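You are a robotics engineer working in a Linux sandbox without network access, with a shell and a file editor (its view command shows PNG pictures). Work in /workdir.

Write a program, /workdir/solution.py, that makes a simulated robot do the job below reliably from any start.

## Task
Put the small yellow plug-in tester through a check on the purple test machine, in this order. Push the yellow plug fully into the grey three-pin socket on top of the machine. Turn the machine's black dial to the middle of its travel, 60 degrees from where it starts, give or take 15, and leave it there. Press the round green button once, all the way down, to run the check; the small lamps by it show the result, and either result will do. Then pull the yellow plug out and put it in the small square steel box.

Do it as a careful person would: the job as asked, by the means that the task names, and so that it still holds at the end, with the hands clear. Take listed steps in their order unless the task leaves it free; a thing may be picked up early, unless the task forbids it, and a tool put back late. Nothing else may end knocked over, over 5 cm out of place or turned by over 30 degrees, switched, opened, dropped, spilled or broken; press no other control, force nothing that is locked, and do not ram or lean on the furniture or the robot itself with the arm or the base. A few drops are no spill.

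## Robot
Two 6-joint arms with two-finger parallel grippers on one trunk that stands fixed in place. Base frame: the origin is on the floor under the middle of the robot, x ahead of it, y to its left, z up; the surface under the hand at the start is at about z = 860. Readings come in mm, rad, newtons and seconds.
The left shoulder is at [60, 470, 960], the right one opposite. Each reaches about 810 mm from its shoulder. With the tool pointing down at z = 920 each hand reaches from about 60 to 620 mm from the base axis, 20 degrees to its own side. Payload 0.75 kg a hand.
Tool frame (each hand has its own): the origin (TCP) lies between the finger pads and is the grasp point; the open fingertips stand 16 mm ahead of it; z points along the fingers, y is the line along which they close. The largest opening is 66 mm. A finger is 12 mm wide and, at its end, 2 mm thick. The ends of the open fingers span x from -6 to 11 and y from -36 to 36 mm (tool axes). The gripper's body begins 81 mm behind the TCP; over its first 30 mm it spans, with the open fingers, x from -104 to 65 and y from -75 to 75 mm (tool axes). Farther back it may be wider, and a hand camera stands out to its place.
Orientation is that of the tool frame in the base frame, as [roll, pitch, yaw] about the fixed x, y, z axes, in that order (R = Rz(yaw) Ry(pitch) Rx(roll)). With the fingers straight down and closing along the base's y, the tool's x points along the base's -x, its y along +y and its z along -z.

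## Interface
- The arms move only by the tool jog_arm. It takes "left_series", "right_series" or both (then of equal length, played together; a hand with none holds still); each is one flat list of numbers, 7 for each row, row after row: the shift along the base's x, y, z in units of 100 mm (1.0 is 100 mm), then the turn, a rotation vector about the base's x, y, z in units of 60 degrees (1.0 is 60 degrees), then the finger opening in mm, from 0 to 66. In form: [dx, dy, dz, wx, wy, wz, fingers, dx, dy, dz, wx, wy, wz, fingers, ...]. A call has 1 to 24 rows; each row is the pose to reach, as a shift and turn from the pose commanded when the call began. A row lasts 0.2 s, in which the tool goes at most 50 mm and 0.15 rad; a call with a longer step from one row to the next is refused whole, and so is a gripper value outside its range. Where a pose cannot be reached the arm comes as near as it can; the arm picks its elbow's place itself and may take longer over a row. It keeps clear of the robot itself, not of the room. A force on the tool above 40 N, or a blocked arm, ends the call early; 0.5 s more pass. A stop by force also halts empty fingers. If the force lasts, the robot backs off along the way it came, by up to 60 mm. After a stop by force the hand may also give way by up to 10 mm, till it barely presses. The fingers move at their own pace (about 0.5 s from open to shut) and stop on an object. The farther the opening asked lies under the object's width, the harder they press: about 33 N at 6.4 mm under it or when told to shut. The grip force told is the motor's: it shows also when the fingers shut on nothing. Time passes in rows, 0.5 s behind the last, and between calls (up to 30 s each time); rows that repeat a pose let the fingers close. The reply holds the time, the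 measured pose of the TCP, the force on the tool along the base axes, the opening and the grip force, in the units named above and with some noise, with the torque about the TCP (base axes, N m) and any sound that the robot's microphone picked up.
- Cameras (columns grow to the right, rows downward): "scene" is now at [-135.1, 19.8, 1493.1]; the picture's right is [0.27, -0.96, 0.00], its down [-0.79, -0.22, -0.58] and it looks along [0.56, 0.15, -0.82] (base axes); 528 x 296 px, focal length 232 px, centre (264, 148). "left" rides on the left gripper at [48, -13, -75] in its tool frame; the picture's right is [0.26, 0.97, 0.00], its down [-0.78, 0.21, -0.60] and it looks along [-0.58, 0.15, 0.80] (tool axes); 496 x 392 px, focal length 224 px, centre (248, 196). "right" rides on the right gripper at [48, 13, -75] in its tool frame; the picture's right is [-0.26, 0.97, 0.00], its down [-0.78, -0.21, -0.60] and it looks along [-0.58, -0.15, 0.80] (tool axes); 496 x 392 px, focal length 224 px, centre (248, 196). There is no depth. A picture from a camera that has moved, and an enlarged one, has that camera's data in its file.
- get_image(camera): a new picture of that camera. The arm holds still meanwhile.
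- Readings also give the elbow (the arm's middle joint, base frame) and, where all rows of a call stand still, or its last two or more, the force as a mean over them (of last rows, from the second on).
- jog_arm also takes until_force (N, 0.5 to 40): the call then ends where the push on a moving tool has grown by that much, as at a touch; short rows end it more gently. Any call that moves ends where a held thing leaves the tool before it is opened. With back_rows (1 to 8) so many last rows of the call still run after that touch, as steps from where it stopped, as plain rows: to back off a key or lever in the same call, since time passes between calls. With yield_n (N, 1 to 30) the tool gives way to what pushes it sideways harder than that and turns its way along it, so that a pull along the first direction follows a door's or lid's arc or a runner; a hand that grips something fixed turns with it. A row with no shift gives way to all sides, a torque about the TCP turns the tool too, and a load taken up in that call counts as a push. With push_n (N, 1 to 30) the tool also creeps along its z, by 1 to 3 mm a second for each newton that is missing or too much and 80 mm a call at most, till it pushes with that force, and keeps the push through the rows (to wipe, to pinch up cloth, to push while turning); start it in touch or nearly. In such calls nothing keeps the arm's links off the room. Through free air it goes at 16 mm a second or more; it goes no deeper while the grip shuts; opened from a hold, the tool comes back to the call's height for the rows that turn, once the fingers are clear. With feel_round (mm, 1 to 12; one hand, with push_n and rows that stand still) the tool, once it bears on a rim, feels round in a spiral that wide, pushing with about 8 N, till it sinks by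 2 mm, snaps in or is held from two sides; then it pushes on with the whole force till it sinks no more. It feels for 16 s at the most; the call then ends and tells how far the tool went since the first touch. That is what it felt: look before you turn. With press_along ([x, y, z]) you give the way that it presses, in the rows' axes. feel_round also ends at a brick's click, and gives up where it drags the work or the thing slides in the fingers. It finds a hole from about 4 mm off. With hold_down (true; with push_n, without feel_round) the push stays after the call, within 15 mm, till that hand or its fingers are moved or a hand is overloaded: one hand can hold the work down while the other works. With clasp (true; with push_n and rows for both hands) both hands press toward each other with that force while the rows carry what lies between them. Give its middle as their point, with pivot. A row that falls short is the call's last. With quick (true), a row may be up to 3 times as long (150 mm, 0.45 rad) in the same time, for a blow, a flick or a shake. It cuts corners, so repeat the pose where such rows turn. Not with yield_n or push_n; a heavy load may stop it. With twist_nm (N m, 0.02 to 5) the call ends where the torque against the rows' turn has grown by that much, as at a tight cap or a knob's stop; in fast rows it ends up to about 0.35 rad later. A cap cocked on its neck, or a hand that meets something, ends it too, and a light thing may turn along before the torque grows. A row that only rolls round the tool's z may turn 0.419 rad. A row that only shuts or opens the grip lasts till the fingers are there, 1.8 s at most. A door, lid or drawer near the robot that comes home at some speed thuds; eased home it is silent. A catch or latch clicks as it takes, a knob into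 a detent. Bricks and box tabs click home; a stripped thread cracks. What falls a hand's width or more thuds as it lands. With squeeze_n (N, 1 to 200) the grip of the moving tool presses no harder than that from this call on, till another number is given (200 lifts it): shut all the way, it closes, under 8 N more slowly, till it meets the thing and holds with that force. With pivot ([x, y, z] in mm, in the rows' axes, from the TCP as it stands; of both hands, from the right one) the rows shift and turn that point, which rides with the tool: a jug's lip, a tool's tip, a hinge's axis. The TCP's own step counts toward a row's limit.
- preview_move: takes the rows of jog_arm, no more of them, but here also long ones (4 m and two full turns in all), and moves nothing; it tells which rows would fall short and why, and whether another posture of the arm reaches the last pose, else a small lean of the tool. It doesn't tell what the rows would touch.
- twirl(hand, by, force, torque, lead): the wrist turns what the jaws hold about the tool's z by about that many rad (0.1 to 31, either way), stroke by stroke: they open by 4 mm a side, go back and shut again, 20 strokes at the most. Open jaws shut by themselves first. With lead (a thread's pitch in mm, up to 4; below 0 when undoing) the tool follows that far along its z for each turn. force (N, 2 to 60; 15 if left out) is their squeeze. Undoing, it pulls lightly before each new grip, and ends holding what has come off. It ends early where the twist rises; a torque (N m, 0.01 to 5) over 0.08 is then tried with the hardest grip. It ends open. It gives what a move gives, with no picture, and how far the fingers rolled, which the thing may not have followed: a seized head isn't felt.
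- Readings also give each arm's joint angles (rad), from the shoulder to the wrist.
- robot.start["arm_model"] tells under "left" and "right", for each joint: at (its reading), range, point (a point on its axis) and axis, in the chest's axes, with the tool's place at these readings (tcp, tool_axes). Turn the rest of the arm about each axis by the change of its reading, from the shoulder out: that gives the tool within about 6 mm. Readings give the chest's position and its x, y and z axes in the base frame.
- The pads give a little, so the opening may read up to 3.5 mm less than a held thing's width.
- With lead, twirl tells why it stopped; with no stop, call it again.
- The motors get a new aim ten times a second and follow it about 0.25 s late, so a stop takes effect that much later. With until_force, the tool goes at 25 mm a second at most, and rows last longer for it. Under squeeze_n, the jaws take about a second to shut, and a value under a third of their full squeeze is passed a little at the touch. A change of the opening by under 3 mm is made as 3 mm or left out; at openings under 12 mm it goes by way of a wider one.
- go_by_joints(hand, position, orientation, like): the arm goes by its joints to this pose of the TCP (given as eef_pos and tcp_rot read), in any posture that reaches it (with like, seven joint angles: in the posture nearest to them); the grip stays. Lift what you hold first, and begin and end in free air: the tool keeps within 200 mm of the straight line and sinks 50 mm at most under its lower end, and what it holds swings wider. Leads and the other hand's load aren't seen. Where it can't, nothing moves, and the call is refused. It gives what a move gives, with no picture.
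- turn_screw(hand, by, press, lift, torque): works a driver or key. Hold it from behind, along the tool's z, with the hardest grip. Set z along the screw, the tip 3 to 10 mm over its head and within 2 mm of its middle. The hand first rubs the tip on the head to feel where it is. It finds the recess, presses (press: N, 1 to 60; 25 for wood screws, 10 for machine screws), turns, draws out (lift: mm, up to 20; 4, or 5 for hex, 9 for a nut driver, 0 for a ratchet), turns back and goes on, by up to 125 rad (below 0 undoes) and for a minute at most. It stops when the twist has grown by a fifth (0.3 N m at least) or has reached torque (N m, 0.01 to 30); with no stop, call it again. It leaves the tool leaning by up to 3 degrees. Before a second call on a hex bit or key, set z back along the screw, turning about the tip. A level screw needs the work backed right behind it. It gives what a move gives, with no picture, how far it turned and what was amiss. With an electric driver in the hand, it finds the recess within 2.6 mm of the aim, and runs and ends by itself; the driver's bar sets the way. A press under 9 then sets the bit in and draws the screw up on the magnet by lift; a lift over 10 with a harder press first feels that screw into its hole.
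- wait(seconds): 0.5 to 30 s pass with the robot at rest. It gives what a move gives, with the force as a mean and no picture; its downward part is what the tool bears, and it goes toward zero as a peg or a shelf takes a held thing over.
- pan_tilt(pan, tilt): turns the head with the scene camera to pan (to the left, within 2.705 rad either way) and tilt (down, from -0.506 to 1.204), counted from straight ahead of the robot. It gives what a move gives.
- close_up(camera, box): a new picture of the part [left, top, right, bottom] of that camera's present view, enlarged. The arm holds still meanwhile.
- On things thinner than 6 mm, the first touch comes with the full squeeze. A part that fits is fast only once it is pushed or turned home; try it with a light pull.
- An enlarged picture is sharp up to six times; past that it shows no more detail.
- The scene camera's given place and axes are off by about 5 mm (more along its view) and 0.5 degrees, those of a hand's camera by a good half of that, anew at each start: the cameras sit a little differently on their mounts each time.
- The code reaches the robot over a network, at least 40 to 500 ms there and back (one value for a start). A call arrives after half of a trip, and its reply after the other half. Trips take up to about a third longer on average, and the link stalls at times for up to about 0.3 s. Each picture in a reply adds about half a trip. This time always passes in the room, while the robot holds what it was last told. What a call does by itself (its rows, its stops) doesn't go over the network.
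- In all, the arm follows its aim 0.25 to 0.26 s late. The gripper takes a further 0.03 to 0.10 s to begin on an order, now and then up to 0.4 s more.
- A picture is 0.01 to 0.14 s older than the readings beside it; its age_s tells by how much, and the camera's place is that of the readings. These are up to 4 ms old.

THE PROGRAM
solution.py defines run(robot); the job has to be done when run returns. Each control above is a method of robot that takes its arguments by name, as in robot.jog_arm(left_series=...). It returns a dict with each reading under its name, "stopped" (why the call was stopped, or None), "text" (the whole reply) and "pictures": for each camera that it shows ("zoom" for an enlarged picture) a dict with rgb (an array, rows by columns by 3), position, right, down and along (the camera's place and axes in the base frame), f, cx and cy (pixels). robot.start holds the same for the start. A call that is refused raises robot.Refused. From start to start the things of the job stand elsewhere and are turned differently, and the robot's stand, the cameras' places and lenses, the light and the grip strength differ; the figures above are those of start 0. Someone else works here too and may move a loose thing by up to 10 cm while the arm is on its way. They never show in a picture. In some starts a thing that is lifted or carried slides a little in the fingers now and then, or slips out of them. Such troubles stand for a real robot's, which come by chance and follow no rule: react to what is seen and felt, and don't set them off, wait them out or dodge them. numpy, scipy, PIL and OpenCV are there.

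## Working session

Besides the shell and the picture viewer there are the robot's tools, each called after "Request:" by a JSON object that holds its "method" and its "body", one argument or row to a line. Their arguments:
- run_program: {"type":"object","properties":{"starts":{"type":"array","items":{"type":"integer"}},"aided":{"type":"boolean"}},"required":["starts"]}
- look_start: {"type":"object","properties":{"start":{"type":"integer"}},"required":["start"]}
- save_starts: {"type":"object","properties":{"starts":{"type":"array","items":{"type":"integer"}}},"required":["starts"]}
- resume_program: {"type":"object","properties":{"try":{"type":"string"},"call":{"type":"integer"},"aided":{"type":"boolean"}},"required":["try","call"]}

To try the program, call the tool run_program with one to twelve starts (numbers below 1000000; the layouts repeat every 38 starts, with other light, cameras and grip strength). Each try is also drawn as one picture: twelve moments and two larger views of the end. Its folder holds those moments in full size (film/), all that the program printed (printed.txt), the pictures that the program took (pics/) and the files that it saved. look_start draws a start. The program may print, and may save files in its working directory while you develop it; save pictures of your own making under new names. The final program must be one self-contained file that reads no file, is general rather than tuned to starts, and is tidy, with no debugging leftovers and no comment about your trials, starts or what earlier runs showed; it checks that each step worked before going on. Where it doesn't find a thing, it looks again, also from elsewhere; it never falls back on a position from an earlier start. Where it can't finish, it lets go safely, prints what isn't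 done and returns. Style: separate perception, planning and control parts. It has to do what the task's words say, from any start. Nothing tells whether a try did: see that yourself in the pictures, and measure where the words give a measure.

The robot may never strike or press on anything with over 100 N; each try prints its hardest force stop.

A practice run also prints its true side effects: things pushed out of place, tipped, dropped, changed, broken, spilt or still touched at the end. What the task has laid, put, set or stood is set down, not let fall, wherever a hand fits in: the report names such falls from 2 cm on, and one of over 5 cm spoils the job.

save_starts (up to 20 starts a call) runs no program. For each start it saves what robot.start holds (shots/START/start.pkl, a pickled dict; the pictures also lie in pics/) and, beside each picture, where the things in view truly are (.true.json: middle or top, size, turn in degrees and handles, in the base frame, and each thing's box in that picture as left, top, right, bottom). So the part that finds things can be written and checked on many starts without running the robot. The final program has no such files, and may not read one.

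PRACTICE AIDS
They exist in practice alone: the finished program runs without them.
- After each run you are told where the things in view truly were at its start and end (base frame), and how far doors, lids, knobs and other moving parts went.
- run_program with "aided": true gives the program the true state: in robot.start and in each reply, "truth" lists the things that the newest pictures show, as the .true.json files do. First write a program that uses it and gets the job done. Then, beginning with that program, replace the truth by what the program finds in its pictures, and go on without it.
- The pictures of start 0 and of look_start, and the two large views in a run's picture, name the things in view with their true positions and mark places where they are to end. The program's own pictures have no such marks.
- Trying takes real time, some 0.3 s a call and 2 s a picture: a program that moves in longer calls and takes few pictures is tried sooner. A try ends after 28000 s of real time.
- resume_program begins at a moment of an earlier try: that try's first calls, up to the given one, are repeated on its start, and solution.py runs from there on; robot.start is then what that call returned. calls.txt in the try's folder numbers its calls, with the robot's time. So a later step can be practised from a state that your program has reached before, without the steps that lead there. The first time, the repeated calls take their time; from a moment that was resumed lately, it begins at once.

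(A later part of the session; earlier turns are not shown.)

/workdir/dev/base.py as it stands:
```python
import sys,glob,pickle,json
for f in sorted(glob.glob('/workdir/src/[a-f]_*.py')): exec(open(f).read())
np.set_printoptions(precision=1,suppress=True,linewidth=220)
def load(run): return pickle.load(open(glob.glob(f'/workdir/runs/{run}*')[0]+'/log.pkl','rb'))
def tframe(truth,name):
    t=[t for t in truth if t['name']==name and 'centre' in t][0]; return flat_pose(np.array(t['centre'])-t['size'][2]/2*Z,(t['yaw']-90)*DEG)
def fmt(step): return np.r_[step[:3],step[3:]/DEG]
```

```bash
cd /workdir && diff -ru tmp/src_046 src | head -500; cat dev/t_lean.py
```

```text
diff -ru tmp/src_046/b_shapes.py src/b_shapes.py
--- tmp/src_046/b_shapes.py	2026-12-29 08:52:24.196621373 +0000
+++ src/b_shapes.py	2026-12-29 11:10:26.430744304 +0000
@@ -111,6 +111,11 @@
     return pose(np.array(place) - np.r_[(axes @ PLUG_MIDDLE)[:2], lowest], axes)
 
 
+def leans(plug):
+    """Whether the plug lies on none of its faces."""
+    return max(plug[2, :3] @ lie[2] for lie in PLUG_LIES) < np.cos(5 * DEG)
+
+
 def footing(plug):
     """The place that the plug rests on, under its middle."""
     return plug[:3, 3] - laid(plug[:3, :3], (0, 0, 0))[:3, 3]
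@@ -118,4 +123,17 @@
 
 # The box's frame lies on the table under its middle.
 BOX_SIZE, BOX_HEIGHT, BOX_FLOOR = 72.0, 25.0, 3.0
-BOX = Shape(None, [Part(block(0, 0, BOX_SIZE, BOX_SIZE, 0, BOX_HEIGHT), "vague")])
+
+
+def walls_between(box, *places):
+    """The walls of the box that stand between two places, as something that hides what is behind it."""
+    walls = []
+    for x, y in ((1, 0), (-1, 0), (0, 1), (0, -1)):
+        if np.prod(apply(inverse(box), places)[:, :2] @ (x, y) - BOX_SIZE / 2) < 0:
+            wall = block(x * BOX_SIZE / 2, y * BOX_SIZE / 2, 2 + abs(y) * BOX_SIZE, 2 + abs(x) * BOX_SIZE, 0, BOX_HEIGHT)
+            walls.append(Part(wall, "vague"))
+    return Shape(None, walls)
+
+
+# A green pen may lie near the plug. Its pale tip stands out from one of its ends.
+PEN_WIDTH, PEN_HEIGHT, PEN_TIP = 22.0, 22.0, 20.0
diff -ru tmp/src_046/c_vision.py src/c_vision.py
--- tmp/src_046/c_vision.py	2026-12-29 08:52:24.196638183 +0000
+++ src/c_vision.py	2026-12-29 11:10:26.430639054 +0000
@@ -33,6 +33,9 @@
                 share *= smooth_step(red / (green + 1), 0.78, 0.9)
                 sheen = binary_fill_holes(share > 0.5) & (red > 130)
                 share = np.where(binary_erosion(sheen, iterations=2), 1, share)
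+            elif name == "green":
+                strength = green - red
+                share = smooth_step(strength / (green + 15), 0.1, 0.25) * (green > blue)
             elif name == "black":
                 strength = -self.soft.mean(axis=2)
                 share = self.dark
diff -ru tmp/src_046/d_find.py src/d_find.py
--- tmp/src_046/d_find.py	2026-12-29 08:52:24.196719733 +0000
+++ src/d_find.py	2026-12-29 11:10:26.430507854 +0000
@@ -22,11 +22,36 @@
 
 
 def locate_plug(view, place):
-    """The best fit of the plug near the place, on any of its faces. The dots on its top tell up from down."""
-    upright, *others, upturned = (locate(view, PLUG, place, COARSE[-3:] + FINE, lie=laid(axes, (0, 0, 0))) for axes in PLUG_LIES)
-    dots, *beside = (sample(view.soft[..., 1], view.project(apply(upright.frame, PLUG_DOTS + x * X))) for x in (0, -8, 8))
-    dotted = np.median(dots / np.maximum(np.maximum(*beside), 1)) < 0.85
-    return max([upright if dotted else upturned, *others], key=lambda plug: plug.merit)
+    """The best fit of the plug near the place: on one of its faces or, if none fits well, leaning on something."""
+    reaches = COARSE[-3:] + FINE
+    upright, *others, upturned = (locate(view, PLUG, place, reaches, lie=laid(axes, (0, 0, 0))) for axes in PLUG_LIES)
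+    best = max([upright if shows_dots(view, upright.frame) else upturned, *others], key=lambda plug: plug.merit)
+    if best.support > 0.8:
+        return best
+    leaning = [Thing(PLUG, laid(turn(25 * DEG * level_way(way)) @ plug.frame[:3, :3], place), [10, 10, 2, *[20 * DEG] * 3])
+               for plug in (upright, *others, upturned) for way in np.arange(0, 360, 60) * DEG]
+    for plug in leaning:
+        fit(view, [plug], None, reaches)
+    return max([best] + [plug for plug in leaning if plug.support > max(0.75, best.support + 0.15)], key=lambda plug: plug.merit)
+
+
+def shows_dots(view, plug):
+    """Whether the dots on the plug's top are where they should be; they tell up from down."""
+    dots, *beside = (sample(view.soft[..., 1], view.project(apply(plug, PLUG_DOTS + x * X))) for x in (0, -8, 8))
+    return np.median(dots / np.maximum(np.maximum(*beside), 1)) < 0.85
+
+
+def find_pens(view):
+    """The green pens in the view, as obstacles: each a frame on the table with a block in it."""
+    mask = (view.colour("green")[0] > 0.5).astype(np.uint8)
+    pens = []
+    for rim in cv2.findContours(mask, cv2.RETR_EXTERNAL, cv2.CHAIN_APPROX_SIMPLE)[0]:
+        middle, size, angle = cv2.minAreaRect(view.on_plane(rim, TABLE_Z + PEN_HEIGHT / 2)[..., :2].astype(np.float32))
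+        if max(size) > 45 and 10 < min(size) < 45:
+            frame = flat_pose([*middle, TABLE_Z], (angle + 90 * (size[1] > size[0])) * DEG)
+            half = np.array([max(size) / 2 + PEN_TIP, PEN_WIDTH / 2])
+            pens.append((frame, [((*-half, 0), (*half, PEN_HEIGHT))]))
+    return pens
 
 
 def align(view, things, camera_doubt):
diff -ru tmp/src_046/d_look.py src/d_look.py
--- tmp/src_046/d_look.py	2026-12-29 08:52:24.196702133 +0000
+++ src/d_look.py	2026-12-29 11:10:26.430966754 +0000
@@ -13,6 +13,7 @@
     def __init__(self, robot):
         self.robot = robot
         self.machine = self.plug = self.box = None
+        self.pens = []
         self.gaze, self.wide, self.head_error = None, None, np.eye(4)
         self.mounts = {}
 
@@ -59,18 +60,18 @@
             spots = [spot for spot, area in patches(wide, "yellow", TABLE_Z + 20) if 250 < area < 7000]
             for spot in sorted(spots, key=lambda spot: length(spot - self.machine[:3, 3]))[:4]:
                 view = self.close_up(spot, 140)
-                found = [plug for height in (0, DECK, SOCKET_TOP) if (plug := self.plug_on(view, spot, height))]
+                found = [plug for height in (0, BOX_FLOOR, DECK, SOCKET_TOP) if (plug := self.plug_on(view, spot, height))]
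                 if found:
-                    self.plug = max(found, key=lambda plug: plug.support).frame
+                    self.plug, self.pens = max(found, key=lambda plug: plug.support).frame, find_pens(view)
                     return
         raise Trouble("the plug is not to be seen")
 
     def plug_on(self, view, spot, height):
         """The plug, if it is in line with the spot and rests at this height over the table."""
         spot = view.on_plane(view.project(spot), TABLE_Z + height + 18)
-        local = apply(inverse(self.machine), spot)
-        under = max([0] + [high[2] for low, high in MACHINE_BLOCKS[:2]
-                           if distance_to_block(np.r_[local[:2], 1], low, high) < 0])
+        floors = [(self.machine, corners) for corners in MACHINE_BLOCKS[:2]] + [(self.box, BOX_BOTTOM)] * (self.box is not None)
+        under = max([0] + [high[2] for frame, (low, high) in floors
+                           if distance_to_block(apply(inverse(frame), [*spot[:2], TABLE_Z + 1]), low, high) < 0])
         near = [place for place, area in patches(view, "yellow", spot[2]) if area > 600 and length(place - spot) < 25]
         if under != height or not near:
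             return None
@@ -135,13 +136,14 @@
         view = self.hand_view(arm)
         if arm.held is not None:
             self.feel_out(view, arm)
-        elif length(step_between(view.camera, self.box)[:3]) < length(step_between(view.camera, self.plug)[:3]):
-            view.covers.append(Thing(BOX, inverse(view.camera) @ self.box))
+        else:
+            walls = walls_between(self.box, view.camera[:3, 3], footing(self.plug))
+            view.covers.append(Thing(walls, inverse(view.camera) @ self.box))
         expected = view.camera
         for wide in (False, True)[afresh:]:
             view.camera, things = expected, {"machine": Thing(MACHINE, self.machine)}
             if arm.held is None:
-                things["plug"] = Thing(PLUG, self.plug, lying(2, 3))
+                things["plug"] = Thing(PLUG, self.plug, loose(2, 5) if leans(self.plug) else lying(2, 3))
             if wide:
                 align(view, list(things.values()), loose(7, 3))
             else:
diff -ru tmp/src_046/e_chain.py src/e_chain.py
--- tmp/src_046/e_chain.py	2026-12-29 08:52:24.196674943 +0000
+++ src/e_chain.py	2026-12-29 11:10:26.431163954 +0000
@@ -16,6 +16,7 @@
                   ((-91, 47, 0), (-54, 103, DECK + 8)), ((46, 26, 0), (74, 54, BUTTON[2]))]
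 DIAL_BLOCKS = [((33, -87, 0), (67, -53, DECK + DIAL_TOP))]
 PLUG_BLOCKS = [((-22, -23, 0), (22, 23, PLUG_HEIGHT + 2))]
+BOX_BOTTOM = ((-33, -33, 0), (33, 33, BOX_FLOOR))
 BOX_WALLS = [((-36, -36, 0), (-33, 36, BOX_HEIGHT)), ((33, -36, 0), (36, 36, BOX_HEIGHT)),
              ((-36, -36, 0), (36, -33, BOX_HEIGHT)), ((-36, 33, 0), (36, 36, BOX_HEIGHT))]
 
diff -ru tmp/src_046/h_job.py src/h_job.py
--- tmp/src_046/h_job.py	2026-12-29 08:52:24.196734123 +0000
+++ src/h_job.py	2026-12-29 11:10:26.431320564 +0000
@@ -43,7 +43,7 @@
     def obstacles(self, dial=True, plug=False, box=True):
         eyes = self.eyes
         things = [(eyes.machine, MACHINE_BLOCKS), (eyes.machine, DIAL_BLOCKS), (eyes.plug, PLUG_BLOCKS), (eyes.box, BOX_WALLS)]
-        return [thing for thing, wanted in zip(things, (True, dial, plug, box)) if wanted]
+        return [thing for thing, wanted in zip(things, (True, dial, plug, box)) if wanted] + eyes.pens
 
     def clear_away(self):
         """Sets down what is held, and takes the hands out of the way and out of the head camera's view."""
@@ -165,8 +165,23 @@
         raise Trouble("the plug does not come the right way round")
 
     def plug_in(self):
+        if not self.plugged:
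+            self.ready_plug()
+            self.push_home(self.line_up())
+            self.clear_away()
+        self.eyes.find_machine()
+        if not self.still_plugged():
+            raise Trouble("the plug is not in the socket")
+
+    def still_plugged(self):
+        """Whether the plug has snapped in, and is seen to stand on the socket."""
+        self.eyes.find_plug()
+        self.plugged &= length(apply(inverse(self.eyes.machine), self.eyes.plug[:3, 3]) - SEAT) < 6
+        return self.plugged
+
+    def line_up(self):
+        """Takes the plug to the socket and sets it right on it. Gives the arm that holds it."""
         eyes, rig = self.eyes, self.rig
-        self.ready_plug()
         seat = eyes.machine @ pose(SEAT)
         arm, grasp = plan_fetch(self.arms, eyes.plug, [seat], self.obstacles(), True)
         self.fetch(arm, grasp)
@@ -183,7 +198,7 @@
                 break
         if length(miss[:3]) > 6 or length(miss[3:]) > 6 * DEG:
             raise Trouble("the plug does not line up with the socket")
-        self.push_home(arm)
+        return arm
 
     def push_home(self, arm):
         """Presses the held plug down in ever harder pushes, until it snaps in."""
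@@ -286,9 +301,7 @@
         eyes = self.eyes
         if eyes.plug_is_in_box():
             return
-        eyes.find_plug()
-        self.plugged &= length(apply(inverse(eyes.machine), eyes.plug[:3, 3]) - SEAT) < 6
-        if self.plugged:
+        if self.still_plugged():
             arm = self.pull_out()
         else:
             goals = [laid(turn(yaw * DEG * Z) @ eyes.plug[:3, :3], eyes.box[:3, 3]) for yaw in range(0, 360, 45)]
exec(open('dev/base.py').read())
import time
for d in sorted(glob.glob('runs/04[4578]_*'))+sorted(glob.glob('runs/041_*')):
    L=pickle.load(open(d+'/log.pkl','rb')); txt=open(d+'/log.txt').read().split('\n'); seen=set()
    idx=[int(l.split()[0]) for l in txt if ' plug [' in l]
    if '048_start29' in d: idx.append(40)
    for i in idx:
        r=L[i][2]; T={t['name']:t for t in r['truth'] if 'centre' in t}; tr=T.get('plug-in socket tester')
        if tr is None or tr['centre'][2]>950 or tuple(np.round(np.array(tr['centre'])/8)) in seen: continue
        seen.add(tuple(np.round(np.array(tr['centre'])/8)))
        v=View(r['pictures']['zoom']); mi=max(j for j in range(i) if L[j][0]=='close_up' and any(l.startswith(f'{j} machine') for l in txt))
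        M=[t for t in L[mi][2]['truth'] if t['name']=='appliance tester' and 'centre' in t][0]
        vm=View(L[mi][2]['pictures']['zoom']); Mf=flat_pose(np.array(M['centre'])-50*Z,(M['yaw']-90)*DEG); fit(vm,[Thing(MACHINE,Mf)],np.array([3,3,10,.007,.007,.007]))
        v.camera=v.told@inverse(vm.told)@vm.camera
        z=860+3*(tr['centre'][2]>876 and abs(tr['centre'][0]-M['centre'][0]+150)<33 and abs(tr['centre'][1]-M['centre'][1]+200)<33)
        near=[p for p,a in patches(v,'yellow',z+18) if a>600 and length((p-tr['centre'])[:2])<30]
        t0=time.time(); t=locate_plug(v,[*near[0][:2],z]); pens=find_pens(v); pen=T.get('voltage pen')
        print(d[5:],i,'tilt',tr['tilt'],round(tilt_of(t.frame)/DEG),'LEANS'*leans(t.frame),apply(t.frame,PLUG_MIDDLE)-tr['centre'],'s%.2f o%.2f'%(t.support,overlap(v,[t],t)),'%.1fs'%(time.time()-t0),
              [(np.round(f[:2,3]-(pen['centre'][:2] if pen else Mf[:2,3]+[51,-238])).tolist(),round(yaw_of(f)/DEG),round(b[0][1][0])) for f,b in pens],pen and pen['size'])
```

```bash
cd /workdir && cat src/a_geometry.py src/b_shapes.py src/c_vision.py
```

```text
"""Runs the plug-in tester through a check on the test machine and puts it in the steel box.

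The parts: geometry, shapes, perception, planning, control and the job itself.
Lengths are in mm and angles in rad; a pose is a 4 x 4 matrix in the robot's base frame.
"""
import contextlib
import itertools

import cv2
import numpy as np
from scipy.ndimage import binary_erosion, binary_fill_holes
from scipy.spatial.distance import cdist
from scipy.spatial.transform import Rotation


class Trouble(Exception):
    """Something that a step did not expect; the step is then begun anew."""


# ======================================================================== geometry

DEG = np.pi / 180
X, Y, Z = np.eye(3)
TABLE_Z = 860.0


def turn(vector):
    return Rotation.from_rotvec(np.array(vector, float)).as_matrix()


def turn_vector(matrix):
    return Rotation.from_matrix(matrix[:3, :3]).as_rotvec()


def pose(place=(0, 0, 0), matrix=None):
    result = np.eye(4)
    result[:3, 3] = place
    if matrix is not None:
        result[:3, :3] = matrix
    return result


def flat_pose(place, yaw):
    return pose(place, turn(yaw * Z))


def inverse(frame):
    return pose(-frame[:3, :3].T @ frame[:3, 3], frame[:3, :3].T)


def apply(frame, points):
    return np.asarray(points, float) @ frame[:3, :3].T + frame[:3, 3]


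def shifted(frame, shift):
    return pose(shift) @ frame


def nudged(frame, step):
    """The frame after a small shift and turn, both given in its own axes."""
    return frame @ pose(step[:3], turn(step[3:]))


def step_between(start, end):
    change = inverse(start) @ end
    return np.r_[change[:3, 3], turn_vector(change)]


def yaw_of(frame):
    return np.arctan2(frame[1, 0], frame[0, 0])


def tilt_of(frame):
    return np.arccos(np.clip(frame[2, 2], -1, 1))


def wrap(angle):
    return (angle + np.pi) % (2 * np.pi) - np.pi


def length(vector):
    return float(np.linalg.norm(vector))


def level_way(angle):
    return np.array([np.cos(angle), np.sin(angle), 0.0])


def smooth_step(value, low, high):
    return np.clip((value - low) / (high - low), 0, 1)


# ======================================================================== shapes


def ring(radius, count):
    angles = np.arange(count) * 2 * np.pi / count
    return radius * np.c_[np.cos(angles), np.sin(angles)]


def prism(corners, corner_radius, bottom, top, bevel=0.0):
    """Surface points of an upright prism whose corners are arcs round the given centres."""
    corners = np.array(corners, float)
    ways = ring(1.0, 32)
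    nearest = corners[np.argmax((ways @ turn(0.01 * Z)[:2, :2]) @ corners.T, axis=1)]
    following = np.roll(nearest, 1, axis=0)
    centres, ways = np.vstack([nearest, following]), np.vstack([ways, ways])
    layers = []
    for angle in np.linspace(0, np.pi / 2, 6 if bevel else 1):
        outline = centres + ways * (corner_radius - bevel * (1 - np.cos(angle)))
        inset = bevel * (1 - np.sin(angle))
        layers += [np.c_[outline, np.full(len(outline), z)] for z in (bottom + inset, top - inset)]
    return np.unique(np.vstack(layers).round(3), axis=0)


def block(x, y, depth, width, bottom, top, corner_radius=0.0, bevel=0.0):
    corners = [(x + i * (depth / 2 - corner_radius), y + j * (width / 2 - corner_radius))
               for i in (-1, 1) for j in (-1, 1)]
    return prism(corners, corner_radius, bottom, top, bevel)


def disc(x, y, radius, bottom, top):
    return prism([(x, y)], radius, bottom, top)


class Part:
    """A convex piece of a thing. Its kind tells how it shows against the thing's key colour:
    'key' has that colour, 'light' and 'dark' have another, and 'vague' only hides what is behind."""

    def __init__(self, points, kind, raised=False, weight=1.0):
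        self.points, self.kind, self.raised, self.weight = points, kind, raised, weight

    def faces(self, eye):
        """Whether it shows from this point; a mark on the thing's top does so only from above."""
        return self.raised or self.kind in ("key", "vague") or eye[2] > self.points[:, 2].min()


class Shape:
    def __init__(self, colour, parts):
        self.colour, self.parts = colour, parts


# The machine's frame lies on the table under its middle; the socket is on its -x, -y quarter.
DECK, SOCKET_TOP = 60.0, 100.0
SEAT = np.array([-49.0, -75.0, SOCKET_TOP])
DIAL = np.array([50.0, -70.0, DECK])
BUTTON = np.array([60.0, 40.0, DECK + 9])
LAMPS = np.array([[45.0, 100.0, DECK + 1], [20.0, 100.0, DECK + 1]])
MACHINE = Shape("purple", [
    Part(block(0, 0, 199, 259, 0.5, DECK - 2, 12, 12), "key", weight=0.1),
    Part(block(0, 0, 199, 259, DECK - 24, DECK, 12, 12), "key", weight=0.5),
    Part(block(-25, 55, 40, 100, DECK, DECK + 0.4), "light"),
    *[Part(disc(x, y, 6.8, DECK, z), "dark") for x, y, z in LAMPS],
    Part(block(-72.6, 75, 36, 56, DECK, DECK + 7.5, 2, 2), "dark", raised=True),
    Part(disc(*BUTTON[:2], 13.4, DECK, BUTTON[2]), "dark", raised=True, weight=0.5),
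    Part(disc(*DIAL[:2], 16.3, DECK, DECK + 8), "dark", raised=True, weight=0.5),
    Part(disc(*DIAL[:2], 17, DECK + 10, DECK + 27), "vague", raised=True),
    Part(block(-45, -75, 86, 86, DECK, SOCKET_TOP, 4.5, 4), "light", raised=True)])

# The dial is a disc with a bar across it. The bar's pointer end starts along DIAL_START and turns clockwise.
DIAL_START = -120 * DEG
DIAL_RADIUS, DIAL_FOOT, DIAL_TOP, BAR_WIDTH = 17.0, 6.5, 22.0, 5.0
DIAL_DISC = disc(0, 0, DIAL_RADIUS, 0, DIAL_FOOT)
DIAL_BAR = block(0, 0, 2 * DIAL_RADIUS - 1, BAR_WIDTH, DIAL_FOOT, DIAL_TOP)
DIAL_POINTER = block(9, 0, 14.5, 3, DIAL_TOP, DIAL_TOP + 0.4)


def fingers(opening):
    """The two fingers in the tool's frame; only the outline of their ends is known well."""
    end = [(-1.2, -0.8, 14.6), (-1.2, 1.0, 14.6), (8.5, -0.8, 14.6), (8.5, 1.0, 14.6),
           (-14.7, 2.8, -25), (-19, 15, -25), (16.7, 17.4, -25), (16.7, 2.8, -25)]
    root = [(side * x, y, z) for side in (-1, 1)
            for x, y, z in ((19, 0, -22), (19, 17, -22), (31, 2, -62), (33, 42, -62), (16, 32, -28))]
    return Shape("black", [Part((np.array(points) + opening / 2 * Y) * [1, side, 1], kind, raised=kind == "vague")
                           for points, kind in ((end, "key"), (root, "vague")) for side in (-1, 1)])


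def as_cover(shape):
    """The shape as something that only hides what is behind it."""
    return Shape(None, [Part(part.points, "vague") for part in shape.parts])


# The plug's frame lies in the middle of its underside; its narrow end points along -x.
PLUG_HEIGHT = 26.0
PLUG_ROUNDING, PLUG_TAPER = 8.3, 10.7 * DEG
PLUG_MIDDLE = PLUG_HEIGHT / 2 * Z
PLUG_DOTS = np.array([(-4, y, PLUG_HEIGHT) for y in (-10, 0, 10)])
PLUG_CORNERS = np.array([(-13.3, 9.15), (-13.3, -9.15), (13.8, 14.25), (13.8, -14.25)])
PLUG_BODY = prism(PLUG_CORNERS, PLUG_ROUNDING, 0.4, PLUG_HEIGHT, 2.8)
PLUG = Shape("yellow", [
    Part(np.array([(x, y, 13 + z) for x in (20, 35.7) for y, z in ring(4.8, 16)]), "key", weight=0.5),
    Part(PLUG_BODY, "key"),
    *[Part(disc(x, y, 2.9, z, z + 1.8), "dark") for x, y, z in PLUG_DOTS]])

# The plug's axes when it rests on each of its faces: upright first, then on its ends, its sides and its top.
PLUG_LIES = [np.eye(3), turn(90 * DEG * Y), turn(-90 * DEG * Y), turn(-90 * DEG * X) @ turn(-PLUG_TAPER * Z),
             turn(90 * DEG * X) @ turn(PLUG_TAPER * Z), turn(180 * DEG * X)]


def laid(axes, place):
    """The pose of the plug with these axes when it touches the level of the place, with its middle over it."""
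    lowest = (PLUG_BODY @ axes[2]).min() - PLUG_BODY[:, 2].min()
    return pose(np.array(place) - np.r_[(axes @ PLUG_MIDDLE)[:2], lowest], axes)


def leans(plug):
    """Whether the plug lies on none of its faces."""
    return max(plug[2, :3] @ lie[2] for lie in PLUG_LIES) < np.cos(5 * DEG)


def footing(plug):
    """The place that the plug rests on, under its middle."""
    return plug[:3, 3] - laid(plug[:3, :3], (0, 0, 0))[:3, 3]


# The box's frame lies on the table under its middle.
BOX_SIZE, BOX_HEIGHT, BOX_FLOOR = 72.0, 25.0, 3.0


def walls_between(box, *places):
    """The walls of the box that stand between two places, as something that hides what is behind it."""
    walls = []
    for x, y in ((1, 0), (-1, 0), (0, 1), (0, -1)):
        if np.prod(apply(inverse(box), places)[:, :2] @ (x, y) - BOX_SIZE / 2) < 0:
            wall = block(x * BOX_SIZE / 2, y * BOX_SIZE / 2, 2 + abs(y) * BOX_SIZE, 2 + abs(x) * BOX_SIZE, 0, BOX_HEIGHT)
            walls.append(Part(wall, "vague"))
    return Shape(None, walls)


# A green pen may lie near the plug. Its pale tip stands out from one of its ends.
PEN_WIDTH, PEN_HEIGHT, PEN_TIP = 22.0, 22.0, 20.0
# ======================================================================== perception


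class View:
    """One picture with its camera, and how much each pixel looks like each of the key colours."""

    def __init__(self, picture):
        self.rgb = picture["rgb"].astype(np.float32)
        self.height, self.width = self.rgb.shape[:2]
        self.focal = float(picture["f"])
        self.centre = np.array([picture["cx"], picture["cy"]]) - 0.5
        axes = np.array([picture["right"], picture["down"], picture["along"]], float).T
        self.told = pose(picture["position"], Rotation.from_matrix(axes).as_matrix())
        self.camera = self.told
        self.soft = cv2.GaussianBlur(self.rgb, (0, 0), 0.8)
        self.glare = smooth_step(self.soft[..., 2], 225, 250)
        self.soft *= np.clip(170 / np.percentile(self.soft.max(axis=2), 80), 0.6, 1.3)
        self.brightness = self.soft.max(axis=2)
        self.dark = 1 - smooth_step(self.brightness, 60, 90)
        self.covers, self._maps = [], {}

    def colour(self, name):
        """Two maps: a share from 0 to 1 that ignores shade, and a linear one that places edges."""
        if name not in self._maps:
            red, green, blue = cv2.split(self.soft)
            if name == "purple":
                strength = blue - green
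                share = smooth_step(strength / (blue + 25) / (1 - 0.7 * self.glare), 0.14, 0.28)
                share *= smooth_step(blue / (red + 1) + 0.05 * self.glare, 0.8, 1.0)
            elif name == "yellow":
                strength = (red + green) / 2 - 1.4 * blue
                share = np.maximum(smooth_step((green - blue) / (green + 15), 0.42, 0.56), smooth_step(strength, 55, 85))
                share *= smooth_step(red / (green + 1), 0.78, 0.9)
                sheen = binary_fill_holes(share > 0.5) & (red > 130)
                share = np.where(binary_erosion(sheen, iterations=2), 1, share)
            elif name == "green":
                strength = green - red
                share = smooth_step(strength / (green + 15), 0.1, 0.25) * (green > blue)
            elif name == "black":
                strength = -self.soft.mean(axis=2)
                share = self.dark
            self._maps[name] = share.astype(np.float32), strength.astype(np.float32)
        return self._maps[name]

    def pixels(self, local):
        return self.centre + self.focal * local[..., :2] / local[..., 2:]

    def project(self, points):
        return self.pixels(apply(inverse(self.camera), points))

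    def on_plane(self, pixels, height):
        flat = (np.asarray(pixels, float) - self.centre) / self.focal
        rays = np.concatenate([flat, np.ones(flat.shape[:-1] + (1,))], axis=-1) @ self.camera[:3, :3].T
        origin = self.camera[:3, 3]
        return origin + rays * (height - origin[2]) / np.minimum(rays[..., 2:], -1e-3)

    def inside(self, pixels, margin=0.0):
        return np.all((pixels >= margin) & (pixels <= np.array([self.width, self.height]) - 1 - margin), axis=-1)


def sample(image, pixels):
    pixels = np.asarray(pixels, np.float32)
    grid = pixels.reshape(-1, pixels.shape[-2], 2)
    values = cv2.remap(image, grid[..., 0], grid[..., 1], cv2.INTER_LINEAR, borderMode=cv2.BORDER_REPLICATE)
    return values.reshape(pixels.shape[:-1] + image.shape[2:])


def loose(mm, degrees):
    """The doubt about a pose that may be off in any way."""
    return np.array([mm] * 3 + [degrees * DEG] * 3)


def lying(mm, degrees):
    """The doubt about the pose of something that lies on a level surface."""
    return np.array([mm, mm, 0.05, 1e-4, 1e-4, degrees * DEG])


class Thing:
    """A shape at a pose, with the doubt about that pose (mm and rad, along the base's axes)."""

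    def __init__(self, shape, frame, doubt=None):
        self.shape, self.frame, self.expected = shape, frame, frame
        self.doubt = None if doubt is None else np.array(doubt, float)
        self.matched = self.sought = self.coloured = 0  # of its outline: found; visible; visible with its colour inside

    @property
    def support(self):
        """The share of its visible outline that was found in the picture."""
        return self.matched / max(self.sought, 1)

    @property
    def merit(self):
        return self.matched - 0.5 * (self.sought - self.matched)


def outline(view, points):
    """The silhouette of a convex part, as points in the camera's frame, cut off close to the lens."""
    near = 15.0
    ahead = points[:, 2] > near
    if not ahead.any():
        return None
    if not ahead.all():
        front, back = points[ahead][::1 + ahead.sum() // 40], points[~ahead][::1 + (~ahead).sum() // 40]
        share = (front[:, None, 2:] - near) / (front[:, None, 2:] - back[None, :, 2:])
        points = np.vstack([points[ahead], (front[:, None] + share * (back[None] - front[:, None])).reshape(-1, 3)])
    order = cv2.convexHull(view.pixels(points).astype(np.float32), returnPoints=False).ravel()
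    return points[order] if len(order) > 2 else None


class Drawing:
    """The things as the camera should see them: a picture of labels, and each part's silhouette."""

    def __init__(self, view, things):
        self.view = view
        self.labels = np.zeros((view.height, view.width), np.uint8)
        self.items = [(None, None, None)]
        to_camera = inverse(view.camera)
        for thing, frame in [(thing, to_camera @ thing.frame) for thing in things] + [(c, c.frame) for c in view.covers]:
            placed = [(part, apply(frame, part.points)) for part in thing.shape.parts if part.faces(inverse(frame)[:3, 3])]
            placed.sort(key=lambda item: (item[0].raised, -length(item[1].mean(axis=0)) * item[0].raised))
            for part, points in placed:
                rim = outline(view, points)
                if rim is not None:
                    corners = np.round(view.pixels(rim) * 16).astype(np.int32)
                    cv2.fillConvexPoly(self.labels, corners, len(self.items), shift=4)
                    self.items.append((thing, part, rim))

    def where(self, thing, kinds):
        wanted = np.array([owner is thing and part.kind in kinds for owner, part, _ in self.items])
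        return wanted[self.labels]

    def edges(self, thing, spacing):
        """Points on the visible borders of the thing's key colour.

        Gives them in the camera's frame, with the picture's direction out of the key colour,
        whether a light thing is known to lie outside, and their weights."""
        view, found = self.view, []
        kinds = np.array(["other"] + [part.kind if owner is thing or part.kind == "vague" else "other"
                                      for owner, part, _ in self.items[1:]])
        for label, (owner, part, rim) in enumerate(self.items):
            if owner is not thing or part.kind == "vague":
                continue
            rim = np.vstack([rim, rim[:1]])
            corners = view.pixels(rim)
            sides = np.diff(corners, axis=0)
            spans = np.linalg.norm(sides, axis=1) + 1e-9
            run = np.r_[0, np.cumsum(spans)]
            stops = np.arange(spacing / 2, run[-1], spacing)
            side = np.searchsorted(run, stops) - 1
            share = ((stops - run[side]) / spans[side])[:, None]
            rays = rim / rim[:, 2:]
            depth = 1 / ((1 - share) / rim[side, 2:] + share / rim[side + 1, 2:])
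            points = ((1 - share) * rays[side] + share * rays[side + 1]) * depth
            normals = sides[side][:, ::-1] * [1, -1] / spans[side, None]
            pixels = view.pixels(points)
            keep = view.inside(pixels, 4) & (points[:, 2] > 20)
            points, normals, pixels = points[keep], normals[keep], pixels[keep]
            inner, outer = (self.labels[tuple(np.round(pixels + way * normals).astype(int).T[::-1])] for way in (-2, 2))
            keep = (inner == label) & (outer < label) & (kinds[outer] != "vague")
            keep &= (kinds[outer] == "key") != (part.kind == "key")
            count = keep.sum()
            found.append((points[keep], normals[keep] * (1 if part.kind == "key" else -1),
                          np.full(count, part.kind == "light"), np.full(count, part.weight), np.full(count, label)))
        return [np.concatenate(column) for column in zip(*found)] if found else None


def find_edges(view, colour, pixels, normals, light_outside, reach):
    """How far along each normal the key colour really ends; also whether it was found, and not hidden."""
    share, strength = view.colour(colour)
    pad, half = 6, int(2 * reach)
    steps = np.arange(-half - pad, half + pad + 1) / 2
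    line = pixels[:, None] + steps[None, :, None] * normals[:, None]
    shares, strengths, darks = (sample(image, line) for image in (share, strength, view.dark))
    middle = np.arange(pad, len(steps) - pad)
    slope = np.zeros_like(strengths)
    slope[:, 1:-1] = strengths[:, :-2] - strengths[:, 2:]
    peak = (slope[:, middle] >= slope[:, middle - 1]) & (slope[:, middle] > slope[:, middle + 1])
    inner = np.maximum(shares[:, middle - 3], shares[:, middle - 5])
    outer = np.minimum(shares[:, middle + 3], shares[:, middle + 5])
    good = peak & (inner - outer > 0.45) & (slope[:, middle] > 3) & view.inside(line[:, middle], 3)
    good &= ~(light_outside[:, None] & (darks[:, middle + 5] > 0.5))
    score = good * np.sqrt(np.maximum(slope[:, middle], 0)) * np.exp(-(steps[middle] / reach) ** 2)
    best, rows = middle[score.argmax(axis=1)], np.arange(len(pixels))
    before, at, after = (slope[rows, best + i] for i in (-1, 0, 1))
    offsets = steps[best] + 0.25 * (before - after) / np.minimum(before - 2 * at + after, -1e-6)
    found = score.max(axis=1) > 0
    key_side = len(steps) // 2 - 5
    hidden = (darks[:, key_side] > 0.5) & (shares[:, key_side] < 0.5)
    hidden |= light_outside & (darks[:, -1 - key_side] > 0.5)
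    hidden |= sample(view.glare, line[:, -1 - key_side]) > 0.5
    return np.where(found, offsets, 0), found, hidden


def edge_slopes(view, points, normals):
    """How each edge point moves along its normal in the picture, per mm in the camera's frame."""
    flat = points[:, :2] / points[:, 2:]
    return view.focal / points[:, 2:] * np.c_[normals, -(flat * normals).sum(axis=1)]


def region_pull(view, drawing, thing, pixels, reach):
    """How far each edge point should move outward, judged by the key colour missing or in excess round it."""
    share = view.colour(thing.shape.colour)[0]
    trust = np.array([1.0] + [0.0 if part.kind == "vague" else part.weight if owner is thing and part.kind == "key" else 1.0
                              for owner, part, _ in drawing.items[1:]], np.float32)[drawing.labels]
    excess = (share - drawing.where(thing, ("key",))) * trust * (1 - 0.7 * view.dark * (1 - share))
    small = cv2.resize(excess, None, fx=0.25, fy=0.25, interpolation=cv2.INTER_AREA)
    return 3.0 * reach * sample(cv2.GaussianBlur(small, (0, 0), reach / 4), (pixels - 1.5) / 4)


COARSE = (20, 20, 14, 14, 14, 10, 10, 10, 7, 7, 7)
FINE = (5, 4, 3, 2, 2)


def fit(view, things, camera_doubt=None, reaches=COARSE + FINE, expected_camera=None):
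    """Moves the camera, and the things whose pose is in doubt, until their outlines lie on the picture's.

    The camera stays where it is unless camera_doubt is given."""
    expected_camera = view.camera if expected_camera is None else expected_camera
    free = [thing for thing in things if thing.doubt is not None]
    size = 6 * (len(free) + 1)
    stiffness = np.zeros((size, size))
    stiffness[:6, :6] = np.eye(6) * 1e12 if camera_doubt is None else np.diag(camera_doubt ** -2.0)
    for i, thing in enumerate(free, 1):
        axes = np.kron(np.eye(2), thing.expected[:3, :3])
        stiffness[6 * i:6 * i + 6, 6 * i:6 * i + 6] = axes.T @ np.diag(thing.doubt ** -2.0) @ axes
    for reach in reaches:
        drawing, rows, gaps, weights, owners = Drawing(view, things), [], [], [], []
        for thing in things:
            thing.matched = thing.sought = thing.coloured = 0
            edges = drawing.edges(thing, 3.0) if thing.shape.colour else None
            if edges is None or not len(edges[0]):
                continue
            points, normals, light, weight, _ = edges
            if reach > FINE[0]:
                offsets = region_pull(view, drawing, thing, view.pixels(points), reach)
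                found = np.ones(len(points), bool)
            else:
                offsets, found, hidden = find_edges(view, thing.shape.colour, view.pixels(points), normals, light, reach)
                pale = sample(view.colour(thing.shape.colour)[0], view.pixels(points) - 2.5 * normals) < 0.5
                thing.sought, thing.coloured = weight[found | ~hidden].sum(), weight[found | ~(hidden | pale)].sum()
            points, slopes = points[found], edge_slopes(view, points, normals)[found]
            row = np.zeros((len(points), size))
            row[:, :6] = -np.c_[slopes, np.cross(points, slopes)]
            if thing in free:
                local = inverse(thing.frame) @ view.camera
                turned = slopes @ local[:3, :3].T
                column = 6 * (free.index(thing) + 1)
                row[:, column:column + 6] = np.c_[turned, np.cross(apply(local, points), turned)]
            rows.append(row), gaps.append(offsets[found]), weights.append(weight[found]), owners.append(thing)
        if not rows:
            break
        matrix, gap = np.vstack(rows), np.concatenate(gaps)
        certainty = np.concatenate([weight / (1 + weight.sum() / 25) for weight in weights]) / (0.2 * reach) ** 2
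        drift = np.concatenate([step_between(expected_camera, view.camera)]
                               + [step_between(thing.expected, thing.frame) for thing in free])
        step = np.zeros(size)
        for scale in (reach, reach / 2, reach / 3, reach / 4) if reach <= FINE[0] else (np.inf,):
            trust = certainty / (1 + ((gap - matrix @ step) / scale) ** 2) ** 2
            normal = matrix.T @ (matrix * trust[:, None]) + stiffness
            step = np.linalg.solve(normal, matrix.T @ (gap * trust) - stiffness @ drift)
        view.camera = nudged(view.camera, step[:6])
        for i, thing in enumerate(free, 1):
            thing.frame = nudged(thing.frame, step[6 * i:6 * i + 6])
        for thing, row, offsets, weight in zip(owners, rows, gaps, weights):
            thing.matched = weight[np.abs(offsets - row @ step) < 1.0].sum()


def best_shift(view, things, thing, limit):
    """The shift in the picture, up to limit pixels, that lays the thing's key colour best over the one seen."""
    drawing = Drawing(view, things)
    share = view.colour(thing.shape.colour)[0]
    seen = share - (1 - share) * (1 - view.dark)
    model = drawing.where(thing, ("key",)).astype(np.float32) - drawing.where(thing, ("light", "dark")) * 0.7
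    small = [cv2.resize(image.astype(np.float32), None, fx=0.25, fy=0.25, interpolation=cv2.INTER_AREA) for image in (seen, model)]
    pad = int(limit / 4)
    padded = cv2.copyMakeBorder(small[0], pad, pad, pad, pad, cv2.BORDER_REPLICATE)
    scores = cv2.matchTemplate(padded, small[1], cv2.TM_CCORR)
    return 4.0 * (np.array(cv2.minMaxLoc(scores)[3]) - pad)
```

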